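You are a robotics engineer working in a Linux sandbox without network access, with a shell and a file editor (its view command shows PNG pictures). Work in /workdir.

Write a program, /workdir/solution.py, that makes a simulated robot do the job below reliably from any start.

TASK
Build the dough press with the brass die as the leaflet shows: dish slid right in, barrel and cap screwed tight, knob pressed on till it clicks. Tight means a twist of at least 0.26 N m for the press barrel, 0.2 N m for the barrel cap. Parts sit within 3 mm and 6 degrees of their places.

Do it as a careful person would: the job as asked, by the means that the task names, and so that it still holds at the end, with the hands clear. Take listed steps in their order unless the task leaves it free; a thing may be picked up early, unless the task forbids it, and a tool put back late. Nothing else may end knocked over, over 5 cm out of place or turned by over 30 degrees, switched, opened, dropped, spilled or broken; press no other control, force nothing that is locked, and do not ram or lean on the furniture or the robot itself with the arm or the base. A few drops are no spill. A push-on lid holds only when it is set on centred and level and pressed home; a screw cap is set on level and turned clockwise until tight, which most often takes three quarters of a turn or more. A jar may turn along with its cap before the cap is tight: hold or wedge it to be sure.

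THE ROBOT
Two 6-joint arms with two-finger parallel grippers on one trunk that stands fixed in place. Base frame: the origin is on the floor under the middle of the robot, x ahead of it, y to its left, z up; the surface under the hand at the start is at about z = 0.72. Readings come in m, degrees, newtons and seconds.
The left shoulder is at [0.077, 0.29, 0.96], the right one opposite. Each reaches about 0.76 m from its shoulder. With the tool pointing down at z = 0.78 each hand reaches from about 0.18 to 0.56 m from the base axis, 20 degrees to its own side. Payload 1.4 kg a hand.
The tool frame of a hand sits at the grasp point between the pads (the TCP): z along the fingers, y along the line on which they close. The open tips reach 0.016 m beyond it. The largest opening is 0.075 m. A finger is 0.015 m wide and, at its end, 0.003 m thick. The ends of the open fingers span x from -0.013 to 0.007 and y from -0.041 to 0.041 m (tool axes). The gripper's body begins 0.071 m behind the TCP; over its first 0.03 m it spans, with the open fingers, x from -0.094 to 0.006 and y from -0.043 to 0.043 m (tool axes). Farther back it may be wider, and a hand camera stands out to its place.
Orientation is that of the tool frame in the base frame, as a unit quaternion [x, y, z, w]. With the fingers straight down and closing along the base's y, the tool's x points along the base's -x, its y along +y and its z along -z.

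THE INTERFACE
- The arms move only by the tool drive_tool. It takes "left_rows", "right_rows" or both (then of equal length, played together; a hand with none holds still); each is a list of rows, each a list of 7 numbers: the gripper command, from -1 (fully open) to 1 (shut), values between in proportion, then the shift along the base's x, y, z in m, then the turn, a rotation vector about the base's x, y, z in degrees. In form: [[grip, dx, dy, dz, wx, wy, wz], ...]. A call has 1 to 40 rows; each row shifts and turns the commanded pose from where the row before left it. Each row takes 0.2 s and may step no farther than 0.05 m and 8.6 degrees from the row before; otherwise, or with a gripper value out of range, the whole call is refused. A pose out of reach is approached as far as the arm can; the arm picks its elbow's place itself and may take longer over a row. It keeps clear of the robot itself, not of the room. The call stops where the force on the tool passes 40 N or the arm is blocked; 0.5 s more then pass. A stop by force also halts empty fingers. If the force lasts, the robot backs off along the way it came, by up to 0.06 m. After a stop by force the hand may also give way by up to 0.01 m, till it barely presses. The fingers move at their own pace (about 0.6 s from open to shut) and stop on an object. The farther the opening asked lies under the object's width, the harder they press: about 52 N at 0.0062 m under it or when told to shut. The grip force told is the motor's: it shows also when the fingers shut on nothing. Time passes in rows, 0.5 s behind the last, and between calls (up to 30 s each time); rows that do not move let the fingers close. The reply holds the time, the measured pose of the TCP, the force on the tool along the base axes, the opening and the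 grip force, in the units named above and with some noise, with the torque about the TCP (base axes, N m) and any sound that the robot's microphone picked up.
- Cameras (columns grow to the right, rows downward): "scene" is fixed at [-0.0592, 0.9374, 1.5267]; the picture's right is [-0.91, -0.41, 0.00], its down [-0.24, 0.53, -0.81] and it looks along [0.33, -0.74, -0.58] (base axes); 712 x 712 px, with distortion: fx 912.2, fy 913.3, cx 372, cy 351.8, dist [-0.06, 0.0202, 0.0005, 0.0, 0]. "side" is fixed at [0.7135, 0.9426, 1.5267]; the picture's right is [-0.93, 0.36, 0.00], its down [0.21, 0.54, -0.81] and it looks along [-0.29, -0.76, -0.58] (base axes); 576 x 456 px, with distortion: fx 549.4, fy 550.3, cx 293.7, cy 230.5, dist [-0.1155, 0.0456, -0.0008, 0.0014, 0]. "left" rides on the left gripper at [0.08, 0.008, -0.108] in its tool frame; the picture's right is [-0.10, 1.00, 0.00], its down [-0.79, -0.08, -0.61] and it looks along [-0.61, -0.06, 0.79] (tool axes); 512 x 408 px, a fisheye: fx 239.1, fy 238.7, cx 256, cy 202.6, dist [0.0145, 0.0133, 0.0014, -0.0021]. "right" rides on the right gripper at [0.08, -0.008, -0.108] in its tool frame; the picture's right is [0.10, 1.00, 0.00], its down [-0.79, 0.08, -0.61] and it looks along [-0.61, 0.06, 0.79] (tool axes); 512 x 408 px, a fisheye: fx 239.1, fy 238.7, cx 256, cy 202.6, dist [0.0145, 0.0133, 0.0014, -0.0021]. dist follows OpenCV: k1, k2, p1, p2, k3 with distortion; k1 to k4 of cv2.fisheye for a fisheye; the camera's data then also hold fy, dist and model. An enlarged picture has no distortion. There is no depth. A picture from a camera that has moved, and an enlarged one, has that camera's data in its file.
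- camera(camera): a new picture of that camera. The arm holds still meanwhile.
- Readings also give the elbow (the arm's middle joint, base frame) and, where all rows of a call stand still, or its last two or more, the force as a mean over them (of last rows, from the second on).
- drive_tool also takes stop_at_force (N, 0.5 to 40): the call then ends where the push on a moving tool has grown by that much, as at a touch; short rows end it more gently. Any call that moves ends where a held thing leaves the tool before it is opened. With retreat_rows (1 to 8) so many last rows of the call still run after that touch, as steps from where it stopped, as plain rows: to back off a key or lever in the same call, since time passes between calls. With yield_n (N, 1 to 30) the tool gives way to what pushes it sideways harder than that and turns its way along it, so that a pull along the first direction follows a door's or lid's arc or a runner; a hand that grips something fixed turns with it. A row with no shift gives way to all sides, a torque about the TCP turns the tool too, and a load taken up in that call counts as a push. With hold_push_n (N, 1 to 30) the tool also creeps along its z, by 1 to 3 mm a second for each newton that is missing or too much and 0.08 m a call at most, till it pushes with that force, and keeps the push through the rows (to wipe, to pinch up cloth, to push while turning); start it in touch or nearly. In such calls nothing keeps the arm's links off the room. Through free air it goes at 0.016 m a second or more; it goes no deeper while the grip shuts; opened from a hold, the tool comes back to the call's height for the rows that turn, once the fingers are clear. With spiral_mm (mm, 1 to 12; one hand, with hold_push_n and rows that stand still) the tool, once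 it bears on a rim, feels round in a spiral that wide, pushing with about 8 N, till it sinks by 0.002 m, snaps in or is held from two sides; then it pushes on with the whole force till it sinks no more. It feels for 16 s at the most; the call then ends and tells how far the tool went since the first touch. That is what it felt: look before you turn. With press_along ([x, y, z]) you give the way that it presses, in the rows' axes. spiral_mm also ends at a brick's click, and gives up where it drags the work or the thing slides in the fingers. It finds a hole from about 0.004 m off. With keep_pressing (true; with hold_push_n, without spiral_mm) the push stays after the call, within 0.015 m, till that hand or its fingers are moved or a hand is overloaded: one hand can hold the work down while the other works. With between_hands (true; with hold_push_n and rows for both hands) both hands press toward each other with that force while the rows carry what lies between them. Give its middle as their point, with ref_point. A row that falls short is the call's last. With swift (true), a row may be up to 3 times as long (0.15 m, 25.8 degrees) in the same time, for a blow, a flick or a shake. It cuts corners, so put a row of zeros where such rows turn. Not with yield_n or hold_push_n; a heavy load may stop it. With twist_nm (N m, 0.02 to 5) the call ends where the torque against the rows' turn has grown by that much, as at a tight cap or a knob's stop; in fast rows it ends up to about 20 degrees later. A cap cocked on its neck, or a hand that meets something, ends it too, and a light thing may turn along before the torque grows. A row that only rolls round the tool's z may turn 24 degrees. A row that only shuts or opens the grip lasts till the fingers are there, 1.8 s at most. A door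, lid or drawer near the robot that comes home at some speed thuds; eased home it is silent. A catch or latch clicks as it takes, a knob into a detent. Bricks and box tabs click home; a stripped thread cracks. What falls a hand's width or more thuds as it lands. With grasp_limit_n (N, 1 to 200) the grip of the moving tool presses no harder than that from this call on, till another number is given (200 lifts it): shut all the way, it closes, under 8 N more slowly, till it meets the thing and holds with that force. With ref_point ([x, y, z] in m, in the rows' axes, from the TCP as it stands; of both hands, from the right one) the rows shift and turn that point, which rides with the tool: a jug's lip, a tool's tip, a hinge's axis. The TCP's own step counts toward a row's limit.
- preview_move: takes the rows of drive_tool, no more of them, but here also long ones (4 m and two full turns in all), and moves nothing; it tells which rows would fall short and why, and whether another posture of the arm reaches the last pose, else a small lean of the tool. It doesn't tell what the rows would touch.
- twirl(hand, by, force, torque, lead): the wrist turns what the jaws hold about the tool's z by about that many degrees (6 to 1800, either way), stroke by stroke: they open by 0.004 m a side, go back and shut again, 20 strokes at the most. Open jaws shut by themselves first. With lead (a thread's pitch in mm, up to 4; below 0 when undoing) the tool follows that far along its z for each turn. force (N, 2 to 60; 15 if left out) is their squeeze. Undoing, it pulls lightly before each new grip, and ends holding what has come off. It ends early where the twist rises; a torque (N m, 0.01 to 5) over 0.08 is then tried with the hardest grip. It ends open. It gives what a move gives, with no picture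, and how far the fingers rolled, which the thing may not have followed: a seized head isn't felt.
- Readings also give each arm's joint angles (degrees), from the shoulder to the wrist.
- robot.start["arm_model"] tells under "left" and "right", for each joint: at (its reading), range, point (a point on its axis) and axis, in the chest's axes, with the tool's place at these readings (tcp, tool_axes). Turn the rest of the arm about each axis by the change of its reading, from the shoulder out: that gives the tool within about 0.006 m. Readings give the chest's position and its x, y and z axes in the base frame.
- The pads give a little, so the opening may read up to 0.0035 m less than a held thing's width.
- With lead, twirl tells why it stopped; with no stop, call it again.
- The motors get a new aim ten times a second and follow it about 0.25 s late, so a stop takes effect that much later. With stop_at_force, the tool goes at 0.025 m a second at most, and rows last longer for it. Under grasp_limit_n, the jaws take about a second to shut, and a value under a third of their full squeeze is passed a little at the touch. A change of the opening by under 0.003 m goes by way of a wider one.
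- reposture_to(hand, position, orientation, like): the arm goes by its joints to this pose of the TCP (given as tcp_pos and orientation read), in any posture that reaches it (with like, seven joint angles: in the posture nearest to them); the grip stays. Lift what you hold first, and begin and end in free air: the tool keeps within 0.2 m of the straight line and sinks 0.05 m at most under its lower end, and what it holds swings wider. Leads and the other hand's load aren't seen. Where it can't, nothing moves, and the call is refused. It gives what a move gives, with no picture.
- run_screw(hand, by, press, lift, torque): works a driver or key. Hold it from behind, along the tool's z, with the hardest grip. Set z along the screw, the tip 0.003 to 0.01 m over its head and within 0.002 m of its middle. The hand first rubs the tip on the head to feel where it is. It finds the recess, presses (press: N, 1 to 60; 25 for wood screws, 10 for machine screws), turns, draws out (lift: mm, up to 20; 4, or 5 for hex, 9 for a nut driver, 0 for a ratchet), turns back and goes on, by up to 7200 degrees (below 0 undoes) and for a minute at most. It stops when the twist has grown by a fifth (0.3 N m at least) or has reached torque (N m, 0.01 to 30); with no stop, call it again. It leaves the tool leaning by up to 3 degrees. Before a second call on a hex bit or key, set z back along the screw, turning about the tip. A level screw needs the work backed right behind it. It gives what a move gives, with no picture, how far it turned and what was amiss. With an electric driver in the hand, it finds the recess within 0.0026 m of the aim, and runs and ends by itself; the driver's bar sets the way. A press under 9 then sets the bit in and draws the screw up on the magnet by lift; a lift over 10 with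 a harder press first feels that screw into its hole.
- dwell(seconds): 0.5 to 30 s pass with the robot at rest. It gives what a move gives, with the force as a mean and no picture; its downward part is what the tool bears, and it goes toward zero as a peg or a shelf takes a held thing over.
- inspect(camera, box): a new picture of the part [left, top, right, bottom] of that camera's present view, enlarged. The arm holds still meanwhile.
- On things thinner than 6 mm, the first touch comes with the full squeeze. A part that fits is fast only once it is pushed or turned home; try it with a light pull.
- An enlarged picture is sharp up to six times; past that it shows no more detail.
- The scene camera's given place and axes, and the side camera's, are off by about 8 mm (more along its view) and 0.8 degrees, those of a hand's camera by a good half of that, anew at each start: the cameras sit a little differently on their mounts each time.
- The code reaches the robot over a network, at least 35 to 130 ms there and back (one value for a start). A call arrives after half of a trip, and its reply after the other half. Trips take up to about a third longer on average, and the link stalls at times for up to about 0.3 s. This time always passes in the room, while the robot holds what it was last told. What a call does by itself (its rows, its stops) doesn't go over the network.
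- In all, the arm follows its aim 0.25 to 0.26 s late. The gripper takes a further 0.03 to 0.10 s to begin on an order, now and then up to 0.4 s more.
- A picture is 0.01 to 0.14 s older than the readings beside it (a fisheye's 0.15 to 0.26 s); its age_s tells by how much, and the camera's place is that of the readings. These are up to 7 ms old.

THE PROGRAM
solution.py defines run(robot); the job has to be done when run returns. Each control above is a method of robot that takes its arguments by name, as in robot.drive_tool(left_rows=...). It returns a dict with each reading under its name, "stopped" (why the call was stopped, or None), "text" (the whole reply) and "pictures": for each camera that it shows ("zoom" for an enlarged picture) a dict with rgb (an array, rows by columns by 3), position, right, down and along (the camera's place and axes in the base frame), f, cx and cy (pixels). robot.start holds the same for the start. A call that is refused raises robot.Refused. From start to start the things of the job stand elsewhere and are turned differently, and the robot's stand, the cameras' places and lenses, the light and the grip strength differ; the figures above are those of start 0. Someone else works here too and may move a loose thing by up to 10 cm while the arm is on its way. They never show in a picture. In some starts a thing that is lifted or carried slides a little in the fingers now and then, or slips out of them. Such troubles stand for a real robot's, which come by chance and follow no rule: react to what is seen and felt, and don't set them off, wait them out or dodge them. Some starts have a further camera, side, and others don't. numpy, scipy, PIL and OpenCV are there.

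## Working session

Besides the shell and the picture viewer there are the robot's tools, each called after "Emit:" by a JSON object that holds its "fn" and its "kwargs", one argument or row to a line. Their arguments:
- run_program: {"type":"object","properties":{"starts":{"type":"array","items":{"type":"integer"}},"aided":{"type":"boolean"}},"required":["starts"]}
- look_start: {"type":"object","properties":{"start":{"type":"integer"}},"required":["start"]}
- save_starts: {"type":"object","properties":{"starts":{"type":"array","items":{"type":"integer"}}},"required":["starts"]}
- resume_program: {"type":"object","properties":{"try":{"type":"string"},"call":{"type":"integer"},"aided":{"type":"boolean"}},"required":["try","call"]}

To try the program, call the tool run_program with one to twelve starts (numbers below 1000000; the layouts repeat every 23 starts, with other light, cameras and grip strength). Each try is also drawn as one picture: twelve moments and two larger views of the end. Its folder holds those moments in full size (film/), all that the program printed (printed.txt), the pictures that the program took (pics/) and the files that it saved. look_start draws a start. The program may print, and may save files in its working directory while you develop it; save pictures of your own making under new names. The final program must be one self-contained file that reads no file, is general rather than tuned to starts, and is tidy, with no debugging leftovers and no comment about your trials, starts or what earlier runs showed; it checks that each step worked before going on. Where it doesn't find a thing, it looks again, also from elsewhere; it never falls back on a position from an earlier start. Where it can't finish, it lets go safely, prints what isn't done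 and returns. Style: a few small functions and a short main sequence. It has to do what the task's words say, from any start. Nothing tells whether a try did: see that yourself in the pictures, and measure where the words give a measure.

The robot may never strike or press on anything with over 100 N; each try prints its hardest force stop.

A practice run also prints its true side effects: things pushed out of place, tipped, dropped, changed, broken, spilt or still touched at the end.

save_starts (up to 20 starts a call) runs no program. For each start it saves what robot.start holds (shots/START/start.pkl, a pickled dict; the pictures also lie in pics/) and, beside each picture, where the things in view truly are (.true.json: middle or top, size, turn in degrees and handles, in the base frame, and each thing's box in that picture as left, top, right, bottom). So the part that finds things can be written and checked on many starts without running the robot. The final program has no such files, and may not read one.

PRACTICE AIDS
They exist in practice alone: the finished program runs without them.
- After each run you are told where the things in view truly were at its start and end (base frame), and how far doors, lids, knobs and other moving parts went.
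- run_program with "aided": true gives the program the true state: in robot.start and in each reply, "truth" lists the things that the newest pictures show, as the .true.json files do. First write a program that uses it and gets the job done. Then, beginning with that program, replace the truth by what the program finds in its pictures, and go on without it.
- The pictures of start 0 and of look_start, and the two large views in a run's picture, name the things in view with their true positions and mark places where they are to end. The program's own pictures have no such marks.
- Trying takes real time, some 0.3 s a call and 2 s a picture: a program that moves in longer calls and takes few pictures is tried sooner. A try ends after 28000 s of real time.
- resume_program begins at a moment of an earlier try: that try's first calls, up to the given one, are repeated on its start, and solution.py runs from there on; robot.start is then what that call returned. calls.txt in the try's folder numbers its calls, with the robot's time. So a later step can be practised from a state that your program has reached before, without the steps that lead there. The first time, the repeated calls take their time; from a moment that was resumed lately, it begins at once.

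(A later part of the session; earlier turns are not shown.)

```bash
cd /workdir && cat src/5_*.py src/6_*.py
```

```text
# ---------------------------------------------------------------- the bench: where things are, and ways round them

OVERHEAD = TABLE + 0.13     # a height that clears loose things whose places are not known
BERTH = 0.012               # the extra room given to things that can topple


class Bench:
    def __init__(self, robot):
        self.arms = [Arm(robot, 'left'), Arm(robot, 'right')]
        self.places = {}        # name: last known pose, of all that is not yet part of the press
        self.origins = {}       # name: the spot where it was first seen
        self.unsure = set()     # things that may no longer be there
        self.built = []
        self.floor = OVERHEAD   # the hands stay above this

    def knows(self, name):
        return name in self.places and name not in self.unsure

    def note(self, name, pose):
        upright = name == 'stand' or tilt(pose) < 4
        self.places[name] = frame(pose[:3, 3], spin(heading(pose[:3, 0]))) if upright else pose
        self.origins.setdefault(name, np.r_[pose[:2, 3], TABLE])
        self.unsure.discard(name)

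    def lose(self, name):
        self.unsure.add(name)
        return Trouble(f'the {name} is not where it was')

    def undo(self, name):
        """Counts a part that has come off the press, and those after it, as still to be fitted."""
        while name in self.built:
            last = self.built.pop()
            self.note(last, self.home(last))
        return self.lose(name)

    def is_free(self, spot, skip):
        return all(distance(spot + 0.005 * UP, pose, THINGS[name].solids) > 0.01
                   for name, pose in self.places.items() if self.knows(name) and name not in skip)

    def stand(self):
        return self.places['stand']

    def on_axis(self, height):
        """The upright pose on the press's axis, so many millimetres over the table."""
        return self.stand() @ frame(UP * height * MM)

    def axis(self):
        return self.stand()[:3, 3]

    def home(self, name):
        return self.stand() @ frame(seat(name))

    def things(self):
        return {**self.places, **{name: self.home(name) for name in self.built}}

    def at_press(self, pose):
        return norm(pose[:2, 3] - self.axis()[:2]) < 0.06

    def exposure(self, pose):
        """Grows with the harm that a fall from the pose would do: with its height, and towards the table's edge."""
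        front = min(spot[0] for spot in self.origins.values())
        return (pose[2, 3] - TABLE) / 0.25 + ramp(front - pose[0, 3], 0.01, 0.06)

    def press(self, height=0):
        """The press as built so far, as one thing about a point of its axis; only fast parts lend outlines."""
        shifts = {name: seat(name) - UP * height * MM for name in ('stand', *self.built)}
        return Thing([part + np.r_[shift, 0, 0, 0, 0] for name, shift in shifts.items() for part in THINGS[name].solids],
                     [(points + shift, colour) for name, shift in shifts.items() if name in ('stand', *SCREWED)
                      for points, colour in THINGS[name].edges])

    def measure(self, view, name, doubts, *guesses):
        """Fits the press, or a part that the press may hide in places."""
        view.screens = [] if name == 'stand' else [(self.stand(), self.press().solids)]
        return view.fit(self.press() if name == 'stand' else THINGS[name], doubts, *guesses)

    def gaps(self, poses, balls, skip=()):
        """For each tool pose (rows) the balls' gap to the table, the shelf, the robot and each thing (columns)."""
        points = np.array([apply(pose, balls[:, :3]) for pose in poses])
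        edge = self.stand()[0, 3] + 0.14 if 'stand' in self.places else 0.47
        shelf = np.maximum(edge - points[..., 0], TABLE + 0.27 - points[..., 2])
        gaps = [points[..., 2] - self.floor + 0.012, shelf, distance(points, np.eye(4), ROBOT)]
        gaps += [distance(points, pose, THINGS[name].solids) - BERTH * bool(THINGS[name].lying and name in self.places)
                 for name, pose in self.things().items() if name not in skip]
        return (np.array(gaps) - balls[:, 3]).min(2).T

    def risk(self, arm, poses, balls, skip=()):
        """A cost that grows as the balls come near things, or the arm near its limits."""
        slack = min(arm.slack(pose) for pose in poses)
        if slack < 0:
            return 100 - 100 * slack
        gaps = self.gaps(poses, balls, skip).min(0)
        return np.sum(((0.012 - gaps).clip(0) / 0.008) ** 3) + (max(0.04 - slack, 0) / 0.017) ** 2

    def way(self, arm, goal):
        """A short path to the goal that keeps clear of everything; near its ends it may come as close as they do."""
        start, balls = arm.pose(), arm.balls()
        ends = self.gaps([start, goal], balls, [arm.load])

        def cost(path):
            poses = along([start, *path], 0.015, 8)
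            spots, gaps = np.array([pose[:3, 3] for pose in poses]), self.gaps(poses, balls, [arm.load])
            wanted = np.minimum(*(end_gaps + 0.2 * norm(spots - end[:3, 3], axis=1)[:, None]
                                  for end_gaps, end in zip(ends, (start, goal))))
            near, nearer = (max((wanted.clip(None, gap) - gaps).max(), 0) for gap in (0.03, 0.008))
            too_far = max(-min(arm.slack(pose) for pose in poses[::3]), 0)
            exposed = np.mean([self.exposure(pose @ arm.hold) for pose in poses]) if arm.load else 0
            return (near / 0.012) ** 2 + (nearer / 0.003) ** 2 + (too_far / 0.01) ** 2 + 5 * exposed + len(poses) / 13

        paths = [[*crossing(arm, raised(arm, start, height, first), raised(arm, goal, height, last)), goal]
                 for height in (0, 0.1, 0.14, 0.18, 0.22, 0.26, 0.3, 0.34) for first, last in product((0, 0.07), repeat=2)
                 if height == 0 or TABLE + height > min(start[2, 3], goal[2, 3])]
        return cheapest([(cost(path), *path) for path in paths], 'goal')

    def travel(self, arm, goal):
        stopped = arm.move(*self.way(arm, goal), pace=0.03)
        if arm.load:
            arm.check_grip()
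        if stopped or norm(offset(arm.pose(), goal)[:3]) > 0.04:
            raise Trouble(f'the {arm.side} hand did not get to its goal')

    def park(self, arm):
        goal = frame([0.29, 1.3 * arm.base[1], TABLE + 0.25], tool(0, 15))
        if norm(offset(arm.pose(), goal)[:3]) > 0.04:
            self.travel(arm, goal)

    def reach(self, arm, goal, opening=OPEN):
        """Takes an empty hand to the goal, with the other one out of the way."""
        self.park(self.arms[arm is self.arms[0]])
        arm.opening = min(opening, OPEN)
        self.travel(arm, goal)

    def viewpoint(self, arm, target, swing, lean, away):
        """A safe tool pose, leaning about as asked, whose camera sees the target over the fingertips."""
        def pose(lean):
            rotation = tool(arm.bearing(target) + swing, lean)
            return frame(target[:3, 3] - rotation @ (away * unit(np.array([-0.3, 0, 1])) + arm.mount[:3, 3]), rotation)

        return pose(min(range(-10, 61, 5), key=lambda trial: ((trial - lean) / 20) ** 2
                        + self.risk(arm, [pose(trial)], hand_balls(OPEN))))


def raised(arm, pose, height, back):
    """The pose lifted to a height over the table, and drawn towards the shoulder till it is within reach."""
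    inward = unit((arm.base - pose[:3, 3]) * [1, 1, 0])
    pose = shifted(pose, UP * max(TABLE + height - pose[2, 3], 0) + inward * back)
    for _ in range(8):
        if arm.slack(pose) > 0 or norm((pose[:3, 3] - arm.base)[:2]) < 0.3:
            break
        pose = shifted(pose, inward * 0.012)
    return pose


def crossing(arm, start, goal):
    """Both poses and one half way, which makes the hand turn round by the front, as its wrist must."""
    half = spin((arm.yaw(goal) - arm.yaw(start)) / 2)
    early, late = swung(start, start[:3, 3], half), swung(goal, goal[:3, 3], half.T)
    return start, nudged(early, offset(late, early) / 2), goal


def cheapest(plans, name):
    cost, *plan = min(plans, key=lambda plan: plan[0], default=[np.inf])
    if cost > 60:
        raise Trouble(f'no hand can get at the {name}')
    return plan


# ---------------------------------------------------------------- choosing grips

SLIDE = 0.018       # how far the dish is slid between the rails
OVER_RAILS = 0.02
ROLL = 8            # degrees by which its gripped side leads on the way down


def gripping(name, place, yaw, lean):
    """The tool pose that grips a part standing at the place."""
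    thing, rotation = THINGS[name], tool(yaw, lean)
    behind = spin(yaw)[:, 0] * (7 if thing.tip > 20 else 3.5) * MM
    return frame(place[:3, 3] + UP * thing.tip * MM - behind - rotation @ PAD, rotation)


def rolled(grasp):
    """The dish's rotation with the side down that is nearer to the hand."""
    return turn([0, np.radians(ROLL) * np.sign(grasp[0, 3]), 0])


def hover(name):
    """The height at which a part is brought over the press: it would clear it even if it had slid down."""
    return THINGS[name].rim + THINGS[name].top - THINGS[name].tip + 15


def effort(arm, place, lean):
    return (lean / 25) ** 2 + (norm((place[:3, 3] - arm.base)[:2]) / 0.4) ** 2


def plan_round(bench, name):
    """The arm, its pose in the part's frame, and the turn between gripping and fitting a round part."""
    thing, place, plans = THINGS[name], bench.places[name], []
    upright = frame(place[:3, 3], righted(place[:3, :3]))
    both = np.vstack([hand_balls(min((thing.width + 22) * MM, OPEN)), hand_balls(thing.width * MM)[:16]])
    narrow = hand_balls((thing.width + 8) * MM)
    for arm, lean in product(bench.arms, range(20, 61, 5)):
        def pick_cost(yaw):
            pose = place @ inv(upright) @ gripping(name, upright, yaw, lean)
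            return bench.risk(arm, [drawn_back(pose, back) for back in (0, 0.025, 0.05)], both, [name])

        def fit_cost(yaw):
            poses = [gripping(name, bench.on_axis(height), yaw, lean) for height in (thing.seat, hover(name))]
            return bench.risk(arm, poses, narrow, [name])

        costs, yaws = zip(*(min((cost(arm.bearing(spot) + swing) + (swing / 70) ** 2, arm.bearing(spot) + swing)
                                for swing in range(-80, 81, 10))
                            for cost, spot in ((pick_cost, place), (fit_cost, bench.stand()))))
        grasp = inv(upright) @ gripping(name, upright, yaws[0], lean)
        plans.append((sum(costs) + effort(arm, place, lean), arm, grasp, yaws[1] - yaws[0]))
    return cheapest(plans, name)


def plan_dish(bench):
    """The arm, its pose in the dish's frame, and the dish's way from beside the stand to over the rails."""
    place, home, plans = bench.places['dish'], bench.home('dish'), []
    walls = [((side * 36.3, y), facing) for side in (-1, 1) for y in (-44, -30) for facing in (90, -90)]
    walls += [((x, -61.3), facing) for x in (-15, 0, 15) for facing in (0, 180)]
    entries = [(x * side, y, OVER_RAILS) for x, y in ((0, -0.095), (0.078, -0.065), (0.088, -SLIDE)) for side in (-1, 1)]
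    for arm, ((x, y), facing), lean in product(bench.arms, walls, range(5, 46, 5)):
        grasp = gripping('dish', frame([x * MM, y * MM, 0]), facing, lean)
        slide = [home @ grasp, home @ frame([0, -SLIDE, 0.005], rolled(grasp)) @ grasp]
        cost = bench.risk(arm, slide, hand_balls(0.012), ['dish']) + effort(arm, place, 2 * max(lean - 20, 0))
        if cost > 100:
            continue
        loaded = np.vstack([hand_balls(0.003), as_balls(inv(grasp), THINGS['dish'].skin)])

        def entry_cost(entry):
            poses = [home @ frame(spot) @ grasp for spot in (entry, (0, -SLIDE, OVER_RAILS))]
            towards_leaflet = max(home[0, :3] @ entry, 0)
            detour = 10 * norm(apply(home, np.array(entry)) - place[:3, 3]) + 3 * bench.exposure(home @ frame(entry))
            return bench.risk(arm, poses, loaded, ['dish']) + detour + 100 * towards_leaflet

        entering, entry = min((entry_cost(entry), entry) for entry in entries)
        for either_way in (place, place @ frame(rotation=spin(180))):
            poses = [drawn_back(either_way @ grasp, back) for back in (0, 0.05)]
            plans.append((cost + entering + bench.risk(arm, poses, hand_balls(0.025), ['dish']),
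                          either_way, arm, grasp, entry))
    bench.places['dish'], *plan = cheapest(plans, 'dish')
    return plan


def plan_toppled(bench, name):
    """The arm, and its pose in the frame of a lying part, from which a change of lean stands the part up."""
    place, plans = bench.places[name], []
    balls = hand_balls(min((THINGS[name].width + 22) * MM, OPEN))
    for arm, side, lean, height in product(bench.arms, (0, 1), range(-40, 61, 5), (45, 60, 75)):
        rotation = tool(heading(place[:3, 2]) + 180 * side, lean)
        pose = frame(apply(place, UP * height * MM) - rotation @ [-0.002, 0, 0.006], rotation)
        later = lean + tilt(place) * (1 - 2 * side)
        cost = bench.risk(arm, [drawn_back(pose, back) for back in (0, 0.025, 0.05)], balls, [name])
        plans.append((cost + ((later - 10) / 40) ** 6 + effort(arm, place, lean) + height / 30, arm, inv(place) @ pose))
    return cheapest(plans, name)


def plan_strokes(bench, name):
    """The arm, the lean, and the widest run of yaws in which the hand can go round a part on the press."""
    plans, balls = [], hand_balls((THINGS[name].width + 16) * MM)
    for arm, lean in product(bench.arms, range(20, 61, 5)):
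        yaws = arm.bearing(bench.stand()) + np.arange(50, -51, -10)
        risks = [bench.risk(arm, [gripping(name, bench.home(name), yaw, lean)], balls, [name]) for yaw in yaws]
        plans += [(max(risks[first:last + 1]) + effort(arm, bench.stand(), lean) + 25 / (last - first),
                   arm, lean, yaws[first], yaws[last]) for last in range(len(yaws)) for first in range(last - 1)]
    return cheapest(plans, name)


# ---------------------------------------------------------------- finding things

FOUND = 0.5     # the share of its outlines at which a thing counts as seen where it is expected,
SURE = 0.62     # and where it is not
NEAR = 2.9      # millimetres within which a part counts as in its place
RAISED = 0.012  # the height of the gasket's rest
LOOKOUTS = [(0.47, 0.03), (0.45, 0.22), (0.44, -0.22), (0.55, 0.3), (0.52, -0.33), (0.36, 0.1), (0.36, -0.1),
            (0.58, 0.12), (0.56, -0.12), (0.36, 0.38), (0.36, -0.38)]


def bulk(name, pose):
    return apply(pose, THINGS[name].skin)


def candidates(view, name, middle, stray):
    """The poses round the middle that best show the thing's colours, the best first."""
    span, likely = np.arange(-0.27, 0.27, 0.003), []
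    grid = middle + np.array(list(product(span, span, [RAISED * (name == 'gasket' and not stray)])))
    for pose, patches in appearances(name, stray):
        spots, scores = grid, 1 - norm(grid - middle, axis=1)
        for points, colour in patches:
            scores = scores * view.shows(spots[:, None] + apply(pose, points), colour)
            spots, scores = spots[scores > 0.06], scores[scores > 0.06]
        likely += [(score, spot, pose) for score, spot in zip(scores, spots)]
    while likely:
        _, best, pose = max(likely, key=lambda entry: entry[0])
        yield best, shifted(pose, best)
        likely = [entry for entry in likely if norm(entry[1] - best) > 0.04]


def resting(name):
    """The doubt about the pose of a thing that stands on the table."""
    return doubt(8, 2.5, 0.5, 8 if len(THINGS[name].yaws) > 1 else 0.1)


def locate(bench, arm, name):
    """Measures a loose thing afresh."""
    place = bench.places[name]
    doubts = doubt(8, 4, 5) if tilt(place) or bench.at_press(place) else resting(name)
    pose, share = bench.measure(arm.look(bulk(name, place), 0.02), name, doubts, place)
    if share < FOUND:
        raise bench.lose(name)
    bench.note(name, pose)


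def rest_under(view, gasket):
    """The rest's pose: the turn in which its bars show the sharpest edges."""
    def sharpness(rest):
        bars = np.array([[(x, y, 12) for y in range(-30, 31, 2)] for x in (-17, -9, 9, 17)]) * MM
        sides = [sample(view.rgb, view.project(apply(rest, bars + [x * MM, 0, 0]))) for x in (-0.9, 0.9)]
        return np.nan_to_num(norm(sides[0] - sides[1], axis=-1)).clip(0, 25).sum()

    return max((frame(gasket[:3, 3] - RAISED * UP, spin(yaw)) for yaw in range(0, 180, 2)), key=sharpness)


def perforated(view, pose):
    """Whether a dark disc shows the noodle die's ring of eight holes."""
    rings = view.project(apply(pose, np.array([lathe((radius, 12)) for radius in (11, 12.5, 14)])))
    shade = np.log(np.nan_to_num(sample(view.rgb, rings)).sum(2) + 12)
    return abs(np.fft.rfft(shade, norm='forward')[:, 8]).max() > 0.12


def identify(bench, arm, name, likely, stray):
    """Looks closely at a likely pose, and notes what is there; a stray part may also lean."""
    guesses = [likely @ frame(rotation=spin(yaw)) for yaw in THINGS[name].yaws]
    view = arm.look(np.vstack([bulk(name, guess) for guess in guesses]), 0.02)
    doubts = doubt(15, 10, 10) if stray else resting(name) if arm.calibrated else doubt(25, 25, 3.5, 10)
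    if name in ('knob', 'noodle die'):
        name = 'noodle die' if perforated(view, bench.measure(view, 'noodle die', doubts, *guesses)[0]) else 'knob'
    pose, share = bench.measure(view, name, doubts, *guesses)
    if len(guesses) > 1 or stray:
        pose, share = bench.measure(view, name, doubts, pose)
    edge_on = abs(unit((pose - view.pose)[:3, 3]) @ pose[:3, 2]) < 0.2 and not THINGS[name].lying
    if share > SURE and not edge_on and not bench.knows(name):
        bench.note(name, pose if stray else shifted(pose, UP * (likely - pose)[2, 3]))
        if name == 'gasket' and not stray:
            bench.note('rest', rest_under(view, bench.places[name]))


def survey(bench, middle, names):
    """Looks at the table round the middle, and closely at whatever seems to be one of the named things."""
    arm = bench.arms[int(middle[1] < 0)]
    bench.reach(arm, bench.viewpoint(arm, frame(middle), 0, 20, 0.4), 0.004)
    whole = arm.look()
    for name in names:
        stray = name in bench.places and name != 'stand'
        for other, pose in bench.things().items():
            if stray and other not in bench.unsure and THINGS[other].colour == THINGS[name].colour:
                whole.cover_thing(THINGS[other], pose)
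        free = (pose for spot, pose in candidates(whole, name, middle, stray)
                if bench.is_free(spot, ['rest', 'stand'][:1 + stray]))
        for likely in islice(free, 3 if stray else 2):
            if not bench.knows(name):
                identify(bench, arm, name, likely, stray)


def search(bench, needed, also=()):
    """Surveys where the needed things last were, then from one lookout after another, till they are found."""
    for x, y in [bench.places[name][:2, 3] for name in needed if name in bench.unsure] + LOOKOUTS:
        missing = [name for name in needed if not bench.knows(name)]
        if missing:
            bench.floor = max(OVERHEAD, TABLE + bench.press().top * MM * ('stand' in missing) + 0.02)
            survey(bench, np.array([x, y, TABLE]), [*missing, *also])
    for name in needed:
        if not bench.knows(name):
            raise Trouble(f'the {name} cannot be found')


def see_press(bench, view, name, pose, doubts):
    """Corrects the stand's place from a view of the press with a part, at the pose, on or over it."""
    view.cover_thing(THINGS[name], pose)
    height, view.screens = min(THINGS[name].rest, THINGS['cap'].rest), []
    if sum(len(spots) for _, spots, _, _ in view.outlines(bench.press(), bench.stand())) < 50:
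        return
    origin, share = view.fit(bench.press(height), doubts, bench.on_axis(height))
    if share < FOUND - 0.1:
        raise bench.lose('stand')
    bench.note('stand', origin)
    bench.note('stand', bench.on_axis(-height))


def line_up(bench, arm, doubts):
    """Measures the held part, and the press under it, in one picture; looks wider if the part has slid."""
    name, ring = arm.load, apply(bench.on_axis(min(THINGS[arm.load].rim, 186)), lathe((30, 0)))
    lower_end = THINGS[name].skin[THINGS[name].skin[:, 2] < 0.03]
    for scale, margin, enough in ((1, 0.006, SURE), (5, 0.04, FOUND)):
        view = arm.look(np.vstack([apply(arm.held(), lower_end), ring]), margin)
        pose, share = bench.measure(view, name, arm.sliding(scale), arm.held())
        if share > enough:
            arm.hold = inv(arm.pose()) @ pose
            return see_press(bench, view, name, pose, doubts)
    raise Trouble(f'the {name} does not sit in the fingers as it should')


def check_loose(bench, arm):
    """Makes sure that die and gasket are still on the press, for as long as no barrel holds them there."""
    for name in () if 'barrel' in bench.built else bench.built[1:]:
        points, colour = THINGS[name].patches[0]
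        points = apply(bench.home(name), points)
        if arm.look(points).shows(points, colour) < 0.15:
            raise bench.undo(name)


def over_seat(bench, arm, name):
    """How many millimetres over its seat a part lies on the press; infinite if it is askew or not there."""
    thing, top = THINGS[name], frame(UP * THINGS[name].top * MM)
    guess = shifted(bench.home(name), UP * (thing.rest - thing.seat) / 2 * MM)
    view = arm.look(np.vstack([bulk(name, guess), apply(bench.on_axis(min(thing.seat, 75)), lathe((35, 0)))]), 0.01)
    for scale, enough in ((1, SURE), (3, SURE), (0.5, FOUND)):
        pose, share = bench.measure(view, name, scale * doubt(4, 5, 3, 3 if name == 'dish' else 0.1), guess)
        if share > enough:
            break
    else:
        bench.unsure.add(name)
        return np.inf
    bench.note(name, pose)
    see_press(bench, view, name, pose, doubt(4, 4, 1, 2))
    miss, sight = offset(pose @ top, bench.home(name) @ top)[:3] / MM, unit((pose @ top - view.pose)[:3, 3])
    # A picture tells little about the distance along its line of sight, so that takes up what it can.
    x, y, z = miss - sight * np.clip(miss[:2] @ sight[:2] / (sight[:2] @ sight[:2] + 0.05), -4, 4)
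    askew = offset(pose, bench.home(name))[3:] * [1, 1, name == 'dish']
    return z if np.hypot(x, y) < NEAR and z > -NEAR and np.degrees(norm(askew)) < 4.5 else np.inf


# ---------------------------------------------------------------- calibration

def solve_errors(bench, stand_sights, finger_sights):
    """Finds both arms' errors, and the stand's place, that explain all sights; returns the worst miss."""
    first, lift = bench.stand(), frame(UP * 0.06)
    tips = np.array([PAD + [0, side * OPEN / 2, 0] for side in (-1, 1)])

    def unpack(values):
        errors = USUAL_ERRORS + values[3:].reshape(2, -1) * ERROR_SPREAD
        return dict(zip(bench.arms, errors)), nudged(first, np.r_[values[:2] * 0.1, 0, 0, 0, values[2]])

    def misses(values):
        errors, stand = unpack(values)
        rows = [offset(arm.actual(read, errors[arm]) @ arm.eye(errors[arm]) @ seen @ lift, stand @ lift)
                / doubt(1, 1, 0.3).diagonal() for arm, read, seen in stand_sights]
        rows += [(apply(arm.eye(errors[arm]) @ seen, tips) - tips).ravel() / (0.4 * MM) for arm, seen in finger_sights]
        return np.concatenate([*rows, values])

    result = least_squares(misses, np.zeros(3 + 2 * len(USUAL_ERRORS)), method='lm', max_nfev=150)
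    errors, bench.places['stand'] = unpack(result.x)
    for arm in bench.arms:
        arm.errors = errors[arm]
    return abs(result.fun).max()


def calibrate(bench):
    """Has each hand look at the stand from several sides, and at its own fingertips."""
    stand_sights, finger_sights, worst = [], [], np.inf
    views = (0, 12, 0.34), (40, 25, 0.33), (0, 40, 0.35), (-40, 25, 0.32), (0, 10, 0.28), (20, 20, 0.38), (-20, 30, 0.38)
    for arm in bench.arms:
        for swing, lean, away in views:
            bench.reach(arm, bench.viewpoint(arm, bench.on_axis(30), swing, lean, away))
            if sum(sight[0] is arm for sight in finger_sights) < 2:
                tips = fingertips(float(arm.sense('finger_gap')))
                view = arm.look(apply(arm.pose(), np.vstack([points for points, _ in tips.edges])), 0.012, fingers=True)
                pose, share = view.fit(tips, doubt(5, 5, 0.5), arm.pose())
                if share > FOUND:
                    finger_sights.append((arm, inv(view.pose) @ pose))
            view = arm.look(bulk('stand', bench.stand()), 0.02)
            pose, share = view.fit(THINGS['stand'], doubt(20, 20, 3.5, 6), bench.stand())
            if share > SURE:
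                stand_sights.append((arm, arm.read(), inv(view.pose) @ pose))
                worst = solve_errors(bench, stand_sights, finger_sights)
            if sum(sight[0] is arm for sight in stand_sights) == 5:
                break
        else:
            worst = np.inf
        if worst > 4.5:
            bench.unsure.add('stand')
            raise Trouble(f'the {arm.side} arm could not be calibrated')
        arm.calibrated = True
```

```bash
cd /workdir && cat src/7_*.py src/4_*.py
```

```text
# ---------------------------------------------------------------- the steps

# Where a part is tried on the press, one after the other: millimetres ahead of the hand and across.
TRIES = [(0, 0), (0, 0), (-1, 0), (1, 0), (0, 1), (0, -1), (-2, 0), (2, 0), (-1.5, 1.5), (1.5, -1.5), (-1.5, -1.5),
         (1.5, 1.5), (-3, 0), (3, 0)]


def take(bench, arm, name, grasp):
    """Grips a part with the tool at grasp in the part's frame, and lifts it free."""
    thing, planned = THINGS[name], bench.places[name]
    bench.reach(arm, drawn_back(planned @ grasp, max(thing.top - thing.tip + 20, 50) * MM), (thing.width + 22) * MM)
    for back in (0.015, 0):
        locate(bench, arm, name)
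        if norm(offset(bench.places[name], planned)[:3]) > 0.015:
            raise Trouble(f'the {name} has been moved')
        goal = drawn_back(bench.places[name] @ grasp, back)
        arm.move(goal)
        arm.settle(goal, 1.5 if back else 0.7)
    bench.unsure.add(name)
    miss = (inv(arm.pose()) @ bench.places[name] - inv(grasp))[:3, 3]
    arm.grip(name, shifted(inv(grasp), miss * [1, 0, 1]))
    arm.shift(UP * (30 + bench.at_press(planned) * max(thing.rim - thing.seat - 10, 0)) * MM)
    arm.check_grip()


def over(arm, spot, height, by=0):
    """The tool pose that holds the part upright, so many millimetres over a spot, and turned by so many degrees."""
    return frame(spot + UP * height * MM, spin(by) @ righted(arm.held()[:3, :3])) @ inv(arm.hold)


def set_down(bench, arm):
    """Stands the held part on the table, on a free spot where a thing has stood before."""
    name = arm.load
    balls = np.vstack([hand_balls(arm.opening + 0.014), as_balls(arm.hold, THINGS[name].skin)]) + [0, 0, 0, 0.005]
    spot, by = cheapest([(bench.risk(arm, [over(arm, spot, height, by) for height in (8, 50)], balls, [name])
                          + 5 * norm(spot - arm.held()[:3, 3]) + (by / 90) ** 2, spot, by)
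                         for spot in bench.origins.values() if bench.is_free(spot, [name])
                         for by in range(-180, 180, 20)], 'table')
    bench.travel(arm, over(arm, spot, hover(name) - THINGS[name].rim, by))
    arm.feel(spot)
    bench.note(name, frame(np.r_[arm.held()[:2, 3], TABLE], righted(arm.held()[:3, :3])))
    arm.let_go()


def put_on(bench, arm, by):
    """Sets the held part on the press; where it catches, it is lifted and tried a little to the side."""
    name, thing, gripped = arm.load, THINGS[arm.load], arm.hold
    bench.travel(arm, over(arm, bench.axis(), hover(name), by))
    line_up(bench, arm, doubt(6, 3, 1, 4))
    check_loose(bench, arm)
    arm.way_out = [arm.pose()]
    arm.move(over(arm, bench.axis(), thing.rim + 8))
    arm.settle(over(arm, bench.axis(), thing.rim + 6), 1.5)
    line_up(bench, arm, doubt(2, 2, 1, 2))
    height, tries = thing.rim + 1, list(TRIES)
    while tries and tilt(inv(gripped) @ arm.hold) < 20:
        spot = bench.axis() + spin(arm.yaw(arm.pose())) @ [*tries.pop(0), 0] * MM
        arm.settle(over(arm, spot, height + 3), 0.6)
        before, height = height, thing.rest + arm.feel(spot + UP * thing.rest * MM)
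        if height < thing.rest + thing.play:
            return
        if height < before - 10:
            tries = list(TRIES)
        arm.shift(UP * 0.016)
        line_up(bench, arm, doubt(2, 2, 1, 2))
    raise Trouble(f'the {name} does not go into its place')


def slide_dish(bench, arm, entry):
    """Carries the dish in under the ring, lowers it one side first, feels for the rail, and slides it to the stop."""
    def carrying(x, y, z, rotation=np.eye(3)):
        return bench.home('dish') @ frame((x, y, z), rotation) @ inv(arm.hold)

    def spot():
        return apply(inv(bench.home('dish')), arm.held()[:3, 3])

    def feel_home(axis, way, enough):
        end = apply(bench.home('dish'), (spot() - UP * MM) * (np.arange(3) != axis))
        return any(arm.feel(end, way * bench.stand()[:3, axis], firmness) < enough for firmness in (3, 5))

    bench.travel(arm, carrying(*entry))
    line_up(bench, arm, doubt(6, 3, 1, 4))
    arm.settle(carrying(*entry), 2.5)
    arm.way_out, low = [carrying(0, -SLIDE, OVER_RAILS), carrying(*entry)], np.sign(inv(arm.hold)[0, 3])
    for aside in (0.011, 0.016):
        arm.move(arm.way_out[0])
        arm.settle(carrying(0, -SLIDE, 0.016), 2)
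        line_up(bench, arm, doubt(2, 2, 1, 2))
        arm.settle(carrying(-low * aside, -SLIDE, 0.016, rolled(inv(arm.hold))), 1.5)
        feel_home(2, -1, 11)
        level = spot()[2] - 0.005
        feel_home(0, low, 6)
        arm.settle(carrying(spot()[0] - low * MM, spot()[1], level), 1.5, 3)
        if feel_home(2, -1, 5):
            break
    else:
        raise Trouble('the dish does not go between the rails')
    feel_home(1, 1, NEAR)
    feel_home(2, -1, 5)     # pushing against the stop can lift its near end
    feel_home(1, 1, 5)


def place(bench, name):
    """Fetches a part and lays it in its place; returns the arm that did it."""
    search(bench, [name])
    bench.floor = TABLE
    bench.unsure.add(name)
    if tilt(bench.places[name]) > 45:
        arm, grasp = plan_toppled(bench, name)
        take(bench, arm, name, grasp)
        set_down(bench, arm)
    arm, grasp, plan = plan_dish(bench) if name == 'dish' else plan_round(bench, name)
    take(bench, arm, name, grasp)
    (slide_dish if name == 'dish' else put_on)(bench, arm, plan)
    arm.let_go()
    return arm


def stroke(arm, axis, degrees, **options):
    """Turns the hand clockwise round an upright axis."""
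    start = arm.pose()
    turns = np.linspace(0, -degrees, int(np.ceil(degrees / 5)) + 1)
    return arm.follow([swung(start, axis, spin(angle)) for angle in turns], **options)


def is_tight(arm, axis):
    """Goes on by a few degrees at a time; tells whether the twist grows to well over what is asked."""
    for count in range(10):
        stroke(arm, axis, 2.5)
        twist = arm.sense('wrist_torque')[2]
        if twist > 0.5 or (twist < 0.15 and count > 2):
            break
    return twist > 0.5


def screw(bench, arm, name, height, lean, first, last):
    """Turns a part on the press clockwise, stroke by stroke, till it is tight."""
    thing = THINGS[name]
    for _ in range(1800 // int(first - last)):
        arm.settle(gripping(name, bench.on_axis(height), first, lean), 1, 4)
        arm.grip(name, inv(arm.pose()) @ bench.on_axis(height))
        if stroke(arm, bench.axis(), first - last, twist_nm=0.25) and is_tight(arm, bench.axis()):
            return arm.let_go()
        height = max(height - (first - last) / 180, thing.seat)
        arm.spread((thing.width + 16) * MM)
        yaws = np.linspace(arm.yaw(arm.pose()), first, 7)
        arm.move(*(gripping(name, bench.on_axis(height), yaw, lean) for yaw in yaws), pace=0.012)
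    raise Trouble(f'the {name} does not come tight')


def press_home(bench, arm, height, lean, yaw):
    """Presses the knob harder and harder till it snaps on."""
    arm.settle(gripping('knob', bench.on_axis(height), yaw, lean))
    arm.grip('knob', inv(arm.pose()) @ bench.on_axis(height))
    arm.feel(bench.home('knob')[:3, 3], firmness=11)
    arm.let_go()


def fasten(bench, name):
    """Screws or presses a part that lies loose on the press; returns the arm that did it."""
    thing, (arm, lean, first, last) = THINGS[name], plan_strokes(bench, name)
    first = first if name in SCREWED else (first + last) / 2
    above = max(thing.top - thing.tip + 20, 50) * MM
    bench.reach(arm, drawn_back(gripping(name, bench.on_axis(thing.rest), first, lean), above), (thing.width + 16) * MM)
    height = thing.seat + over_seat(bench, arm, name)
    if height > thing.rest + thing.play + 1:
        raise Trouble(f'the {name} does not lie ready')
    arm.move(gripping(name, bench.on_axis(height), first, lean))
    if name in SCREWED:
        screw(bench, arm, name, height, lean, first, last)
    else:
        press_home(bench, arm, height, lean, first)
    return arm


def lies_ready(bench, name):
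    """Whether an earlier attempt has left the part in its place, if only loosely."""
    if bench.knows(name) and not bench.at_press(bench.places[name]):
        return False
    thing, arm = THINGS[name], min(bench.arms, key=lambda arm: norm(arm.base - bench.axis()))
    bench.reach(arm, bench.viewpoint(arm, bench.on_axis(thing.rest), 0, 20, 0.24))
    return over_seat(bench, arm, name) < thing.rest - thing.seat + NEAR


def fit_part(bench, name):
    thing = THINGS[name]
    search(bench, ['stand'])
    if not lies_ready(bench, name) and over_seat(bench, place(bench, name), name) > thing.rest - thing.seat + NEAR:
        raise Trouble(f'the {name} does not lie in its place')
    bench.floor = TABLE
    loose = name in SCREWED or name == 'knob' and not any('snap' in arm.heard for arm in bench.arms)
    if loose and over_seat(bench, fasten(bench, name), name) > NEAR:
        raise Trouble(f'the {name} is not home')
    del bench.places[name]
    bench.built.append(name)


def build_up_to(bench, last):
    """Fits a part, after any earlier one that has come off again."""
    while last not in bench.built:
        fit_part(bench, PARTS[len(bench.built)])


def prepare(bench):
    search(bench, ['stand'])
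    if not all(arm.calibrated for arm in bench.arms):
        calibrate(bench)
    search(bench, PARTS, ['noodle die'])


# ---------------------------------------------------------------- when a step has not worked

def clear_hands(bench):
    """Leaves both hands empty and above the things."""
    for arm in bench.arms:
        if arm.load and arm.way_out:
            arm.move(*arm.way_out)
        if arm.load and arm.load in bench.unsure:
            with suppress(Trouble):
                set_down(bench, arm)
        if arm.load and arm.load in bench.unsure:
            with suppress(Trouble):
                arm.feel(np.r_[arm.held()[:2, 3], TABLE])
        if arm.load:
            arm.let_go()
        if arm.pose()[2, 3] < TABLE + 0.2 or bench.built and bench.at_press(arm.pose()):
            arm.move(raised(arm, drawn_back(arm.pose(), 0.04), 0.2, 0))


def attempt(bench, step, *arguments):
    """Does a step; where it goes wrong, frees the hands and begins it afresh."""
    for tries_left in range(7, -1, -1):
        try:
            return step(bench, *arguments)
        except Trouble:
            clear_hands(bench)
            if not tries_left:
                raise


def run(robot):
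    bench = Bench(robot)
    try:
        attempt(bench, prepare)
        for name in PARTS:
            attempt(bench, build_up_to, name)
        for arm in bench.arms:
            attempt(bench, Bench.park, arm)
    except Trouble as trouble:
        print(f'Stopped: {trouble}. Not fitted: {", ".join(PARTS[len(bench.built):]) or "none"}.')


# ---------------------------------------------------------------- the arms

OPEN = 0.075
STILL = np.zeros(6)
STEP = 4    # millimetres at a time, when feeling the way
# An arm's errors: six joint offsets, the camera's shift and turn on its mount, the shoulder's sag.
USUAL_ERRORS = np.r_[np.zeros(12), 0.045]
ERROR_SPREAD = np.r_[0.02, [0.04] * 5, 0.003, 0.003, 0.006, [0.007] * 3, 0.04]


class Arm:
    """One arm. Its poses are true ones; the readings' errors are dealt with in here."""

    def __init__(self, robot, side):
        self.robot, self.side, self.state = robot, side, robot.start
        self.base = np.array([0.06, 0.3 if side == 'left' else -0.3, 0.96])
        self.errors, self.calibrated = USUAL_ERRORS, False
        self.lens = robot.start['pictures'][side]
        self.mount = inv(self.read()) @ camera_pose(self.lens)
        self.wood = wood_colour(self.lens['rgb'])
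        self.opening = OPEN
        self.load, self.hold = None, None   # the held thing's name, and its pose in the tool frame
        self.strain = np.zeros(3)           # what the hand has fallen short of its commands by
        self.heard = ''                     # the sounds since it last gripped
        self.way_out = []                   # the poses that would take it back out of the press

    def sense(self, name):
        return np.array(self.state[f'{self.side}_{name}'])

    def read(self):
        return frame(self.sense('tcp_pos'), Rotation.from_quat(self.sense('orientation')).as_matrix())

    def posture(self, read):
        """The joints' places and axes for a tool reading, and the slack (in m) to the arm's limits."""
        x, y, z, point = read[:3].T
        wrist = point - 0.1666 * z - 0.0435 * x
        out = unit((wrist - self.base) * [1, 1, 0])
        level = np.array([-out[1], out[0], 0])
        link = unit(z - (z @ level) * level)
        hinge = np.cross(level, link)
        shoulder, forearm_end = self.base + 0.02 * out, wrist - 0.074 * link
        span = forearm_end - shoulder
        stretch = norm(span)
        bend = np.arccos(np.clip((stretch ** 2 + 0.264 ** 2 - 0.2522 ** 2) / (0.528 * stretch), -1, 1))
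        rise = np.arctan2(span @ out, span[2]) - bend
        elbow = shoulder + 0.264 * (np.sin(rise) * out + np.cos(rise) * UP)
        forearm = np.arctan2((forearm_end - elbow) @ out, (forearm_end - elbow)[2])
        pitch = np.degrees(np.pi - np.arctan2(link @ out, -link[2]) - forearm) - 13.8
        roll = np.degrees(np.arctan2(y @ hinge, x @ hinge))
        slack = min(0.512 - stretch, stretch - 0.14, 2 * MM * min(86 - abs(pitch), 114 - abs(roll)))
        return [self.base, shoulder, elbow, forearm_end, wrist, wrist], [UP, level, level, level, hinge, z], slack

    def actual(self, read, errors):
        points, axes, _ = self.posture(read)
        angles = errors[:6].copy()
        angles[1] += errors[12] * (norm((points[4] - self.base)[:2]) - 0.4)
        for point, axis, angle in reversed(list(zip(points, axes, angles))):
            read = swung(read, point, turn(axis * angle))
        return read

    def reading(self, pose, rounds=4):
        """What the arm reads when the tool truly is at the pose."""
        read = pose
        for _ in range(rounds):
            read = nudged(read, offset(pose, self.actual(read, self.errors)))
        return read

    def pose(self):
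        return self.actual(self.read(), self.errors)

    def held(self):
        return self.pose() @ self.hold

    def slack(self, pose):
        return self.posture(self.reading(pose, 1))[2]

    def eye(self, errors):
        return self.mount @ frame(errors[6:9], turn(errors[9:12]))

    def bearing(self, pose):
        return heading(pose[:3, 3] - self.base)

    def yaw(self, pose):
        """The heading in which the hand faces, within half a turn of its bearing from the shoulder."""
        return self.bearing(pose) + heading(spin(-self.bearing(pose)) @ -pose[:3, 0])

    def balls(self):
        """The hand and what it holds, also where that would hang had it slid down."""
        if not self.load:
            return hand_balls(self.opening)
        thing, points = THINGS[self.load], THINGS[self.load].skin
        slid = points[points[:, 2] < 3 * MM] - UP * (thing.top - thing.tip) * MM
        return np.vstack([hand_balls(self.opening), as_balls(self.hold, np.vstack([points, slid]))])

    def sliding(self, scale):
        """The doubt about the held part's pose: it may slide down and swing between the pads, but little else."""
        axes, lever = self.pose()[:3, :3].T, self.held()[:3, 3] - apply(self.pose(), PINCH)
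        shifts = np.array([1.5 * np.cross(axes[1], UP), 0.7 * axes[1], 4 * scale * UP]) * MM
        turns = axes * np.radians(np.c_[[1, 4 * scale, 1]])
        return np.block([[shifts, 0 * shifts], [np.cross(turns, lever), turns]]).T

    def call(self, control, **arguments):
        try:
            return getattr(self.robot, control)(**arguments)
        except self.robot.Refused as refusal:
            raise Trouble(f'{control} was refused ({refusal})') from refusal

    def drive(self, steps, **options):
        """Plays steps (shift, turn) of the readings; tells why it stopped, if it did."""
        grip = 1 if self.load else 1 - 2 * self.opening / OPEN
        rows = [[float(value) for value in (grip, *step[:3], *np.degrees(step[3:]))] for step in steps]
        for first in range(0, len(rows), 40):
            self.state = self.call('drive_tool', **{f'{self.side}_rows': rows[first:first + 40]}, **options)
            self.heard += self.state['text'].partition('heard')[2]
            if self.state['stopped']:
                break
        return self.state['stopped']

    def follow(self, poses, **options):
        """Plays the steps from each of the poses to the next."""
        aims = [self.reading(pose) for pose in poses]
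        stopped = self.drive([offset(aim, last) for last, aim in zip(aims, aims[1:])] + [STILL] * 2, **options)
        self.strain = (self.strain + poses[-1][:3, 3] - self.pose()[:3, 3]) * (not stopped)
        return stopped

    def move(self, *path, pace=0.008):
        return self.follow(along([self.pose(), *path], pace))

    def shift(self, shift):
        return self.move(shifted(self.pose(), shift))

    def ease(self):
        """Gives way till the hand barely presses on anything."""
        for _ in range(5):
            if norm(self.sense('contact_force')) > 5:
                self.shift(0.9 * MM * beyond(self.sense('contact_force'), 1))

    def settle(self, goal, within=0.7, tries=7):
        """Takes up what the soft joints fall short by, without forcing; with a load, it is the load's place that counts."""
        hold, loose = self.hold if self.load else frame(), self.strain
        for _ in range(tries):
            miss = offset(goal @ hold, self.pose() @ hold)
            miss[3:] *= np.degrees(norm(miss[3:])) > 1.2
            if norm(miss[:3]) < within * MM and not miss[3:].any():
                return
            step = 0.7 * miss
            step[:3] -= beyond(self.strain - loose + step[:3], 0.016)
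            self.move(nudged(self.pose() @ hold, step) @ inv(hold))
        self.ease()

    def feel(self, end, way=-UP, firmness=3):
        """Takes the held part along a line in short steps, till so many of them get it no farther or it snaps home.
        Then eases off, and tells how many millimetres the part is short of the line's end."""
        short, strains, loose = [], [self.strain], self.strain
        while len(short) <= firmness or short[-1 - firmness] - short[-1] > firmness / 2 and short[-1] > -10:
            aside = 0.7 * beyond(across(end - self.held()[:3, 3], way), 0.2 * MM)
            aside -= beyond(across(self.strain - loose, way) + aside, 0.01)
            if self.shift(STEP * MM * way + aside):
                raise Trouble(f'the {self.side} hand has met something')
            short.append((end - self.held()[:3, 3]) @ way / MM)
            strains.append(self.strain)
            strained = (self.strain - loose) @ way > (firmness + 2.5) * STEP * MM
            if strained or -self.sense('contact_force') @ way > 5 * firmness or 'snap' in self.heard:
                break
        pushed = way * max((self.strain - strains[-1 - firmness:][0]) @ way - 0.002, 0)
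        self.shift(-pushed - beyond(across(self.strain - loose, way), 0.004))
        self.ease()
        self.check_grip()
        return short[-1]

    def spread(self, opening):
        self.opening, self.load = min(opening, OPEN), None
        self.drive([STILL] * 2)

    def grip(self, name, hold):
        self.load, self.hold, self.way_out, self.heard = name, hold, [], ''
        self.drive([STILL] * 3, grasp_limit_n=THINGS[name].squeeze)
        self.opening = float(self.sense('finger_gap'))
        self.check_grip()

    def check_grip(self):
        name, gap = self.load, self.sense('finger_gap') / MM
        if not max(THINGS[name].width - 4, 1.2) < gap < THINGS[name].width + 1.5:
            self.let_go()
            raise Trouble(f'the {name} is not between the fingers')

    def let_go(self):
        """Opens the fingers and draws them back till they are over the part."""
        thing = THINGS[self.load]
        self.spread(max(self.sense('finger_gap'), thing.width * MM) + 0.014)
        self.move(drawn_back(self.pose(), max(thing.top - thing.tip + 30, 50) * MM))

    def look(self, points=None, margin=0.015, fingers=False):
        """The whole picture, or an enlarged one of the given points; the hand itself is left out."""
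        pose = self.pose() @ self.eye(self.errors)
        if points is None:
            picture = self.call('camera', camera=self.side)['pictures'][self.side]
        else:
            rays = apply(inv(pose), points)
            pixels, size = project(self.lens, rays), np.array(self.lens['rgb'].shape[1::-1])
            half = np.ptp(pixels, axis=0).max() / 2 + margin * self.lens['f'] / norm(rays, axis=1).min()
            half = np.clip(half, 42, size[1] / 2)
            middle = np.clip((pixels.min(0) + pixels.max(0)) / 2, half, size - half)
            box = [int(value) for value in (*(middle - half), *(middle + half))]
            picture = self.call('inspect', camera=self.side, box=box)['pictures']['zoom']
        view = View(picture, pose, self.wood)
        for hull in () if fingers else hand_hulls(float(self.sense('finger_gap'))):
            view.cover(apply(self.pose(), hull))
        return view
```

```bash
cd /workdir && python3 dev/sq.py 027_start206 "" 70 | cut -c1-400; cat dev/full.py; wc -l dev/dbg.py
```

```text
== calibrate <2 tips .68 m[0.2 -2.7 -0.1]> <3 stand .78 m[-1.5 0 6.8]>; worst 1.1 <4 tips .65 m[0.1 0 .1]> <5 stand .81 m[1.5 1.3 2.9]>; worst 1.2 <6 stand .80 m[4.2 -1.1 3.6]>; worst 1.4 <7 stand .86 m[-2.3 -1 -0.8]>; worst 1.9 <8 stand .80 m[-1.6 -0.1 -0.1]>; worst 2.1 <9 tips .71 m[7 -0.5 .1]> <10 stand .78 m[25.1 10.6 4.4]>; worst 2.1 <11 tips .70 m[0 .1 0]> <12 stand .87 m[1.8 -0.1 -0.7]>; wo
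== survey <17 dish .00 m[-1.5 .6 -0.4]> <17 dish .00 m[0.1 1.9 -0.3]> <18 dish .00 m[2 .2 -0.2]> <18 dish .00 m[0.6 -0.2 -0.2]> <19 die .82 m[-1 .9 -1.2]> <20 gasket .75 m[3.6 2.7 -2.8]> <21 barrel .85 m[3.7 2.7 -1.3]> <22 plunger .90 m[0.5 -0.4 -1.3]> <23 cap .98 m[1.7 -1.3 -1.9]> <24 noodle die .50 m[7.3 2.8 3.7]> <24 knob .82 m[4.2 1.7 -1.3]> <25 noodle die .43 m[19.4 28.5 3.3]> <25 knob .26 m[
== survey ['dish', 'noodle die'] <28 dish .00 m[1.2 .1 -0.4]> <28 dish .00 m[0.9 1.2 -0.8]> <29 dish .68 m[-22.9 7.1 -0.3]> <29 dish .72 m[-5.7 .1 .1]> <30 noodle die .78 m[2.1 2.7 -1.8]> <30 noodle die .78 m[2.1 2.7 -1.8]>
CHECKPOINT prep call 47
== plan_dish; cost dish 4.1; -> ('left', array([-36., -47., 28]), 'lean 20', (-0.07, -0.06, 0.02))
== take dish <31 dish .47 m[9.1 -17.1 2.2]>
TROUBLE the dish is not where it was
== clear_hands
== over_seat dish <32 dish .00 m[0.8 -1 -0.5]> <32 dish .00 m[4.1 -1 -1.5]> <32 dish .00 m[0.2 -0.2 1.2]>; -> inf
== survey ['dish'] <34 dish .40 m[-22.4 -30.8 5.2]> <34 dish .40 m[-3.4 2.9 8.7]> <35 dish .00 m[0.9 1.5 -1.4]> <35 dish .00 m[2 0 -2.5]> <36 dish .47 m[-20.8 -17.4 -4.3]> <36 dish .47 m[0.3 -0.3 -0.9]>
== survey ['dish'] <38 dish .50 m[-22.4 22.3 -4.2]> <38 dish .51 m[-0.4 1.7 1.1]> <39 dish .59 m[27.2 7.4 7.6]> <39 dish .61 m[-0.8 .3 -0.8]> <40 dish .50 m[-25.2 -44 1.8]> <40 dish .72 m[-24.8 .5 .3]>
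== plan_dish; cost dish 22.3; -> ('right', array([-16., -61., 27]), 'lean 5', (0, -0.09, 0.02))
== take dish
#64 r n18 p [212,-92,833] F [-0.6,-1.2,-0.4] T [0.02,0.03,-0.03] gap 24.2 0.1 right hand out of reach,approached as far as the arm can: row 13 (row 13: the arm would meet the robots
TROUBLE the right hand did not get to its goal
== clear_hands
== over_seat dish <41 dish .00 m[-0.6 .1 1.5]> <41 dish .00 m[1.4 -1 -0.6]> <41 dish .00 m[-0.3 -0.4 1.2]>; -> inf
== survey ['dish']; cost goal 102.3
TROUBLE no hand can get at the goal
== clear_hands
== over_seat dish <42 dish .00 m[-2.4 0 3.7]> <42 dish .00 m[-4.2 -0.1 4.1]> <42 dish .00 m[-0.4 .5 3.6]>; -> inf
== survey ['dish']; cost goal 102.3
TROUBLE no hand can get at the goal
== clear_hands
== over_seat dish <43 dish .00 m[-4 -2.1 -5.8]> <43 dish .00 m[-4.4 .7 5.6]> <43 dish .00 m[-0.6 1.3 5]>; -> inf
== survey ['dish']; cost goal 102.3
TROUBLE no hand can get at the goal
== clear_hands
== over_seat dish <44 dish .00 m[-2.2 .5 4.1]> <44 dish .00 m[-4.2 .2 4.5]> <44 dish .00 m[-0.2 .9 4.1]>; -> inf
== survey ['dish']; cost goal 102.3
TROUBLE no hand can get at the goal
== clear_hands
== over_seat dish <45 dish .00 m[-1.5 .3 3.4]> <45 dish .00 m[-4.1 -0.2 3.5]> <45 dish .00 m[-0.7 .5 3.3]>; -> inf
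== survey ['dish']; cost goal 102.3
TROUBLE no hand can get at the goal
== clear_hands
== over_seat dish <46 dish .00 m[-0.3 .1 2.8]> <46 dish .00 m[-0.3 0 2.7]> <46 dish .00 m[-0.3 .1 2.7]>; -> inf
== survey ['dish']; cost goal 102.3
TROUBLE no hand can get at the goal
== clear_hands
END calls 84 cpu 48
@guarded
def run(robot): _run(robot)
122 dev/dbg.py
```

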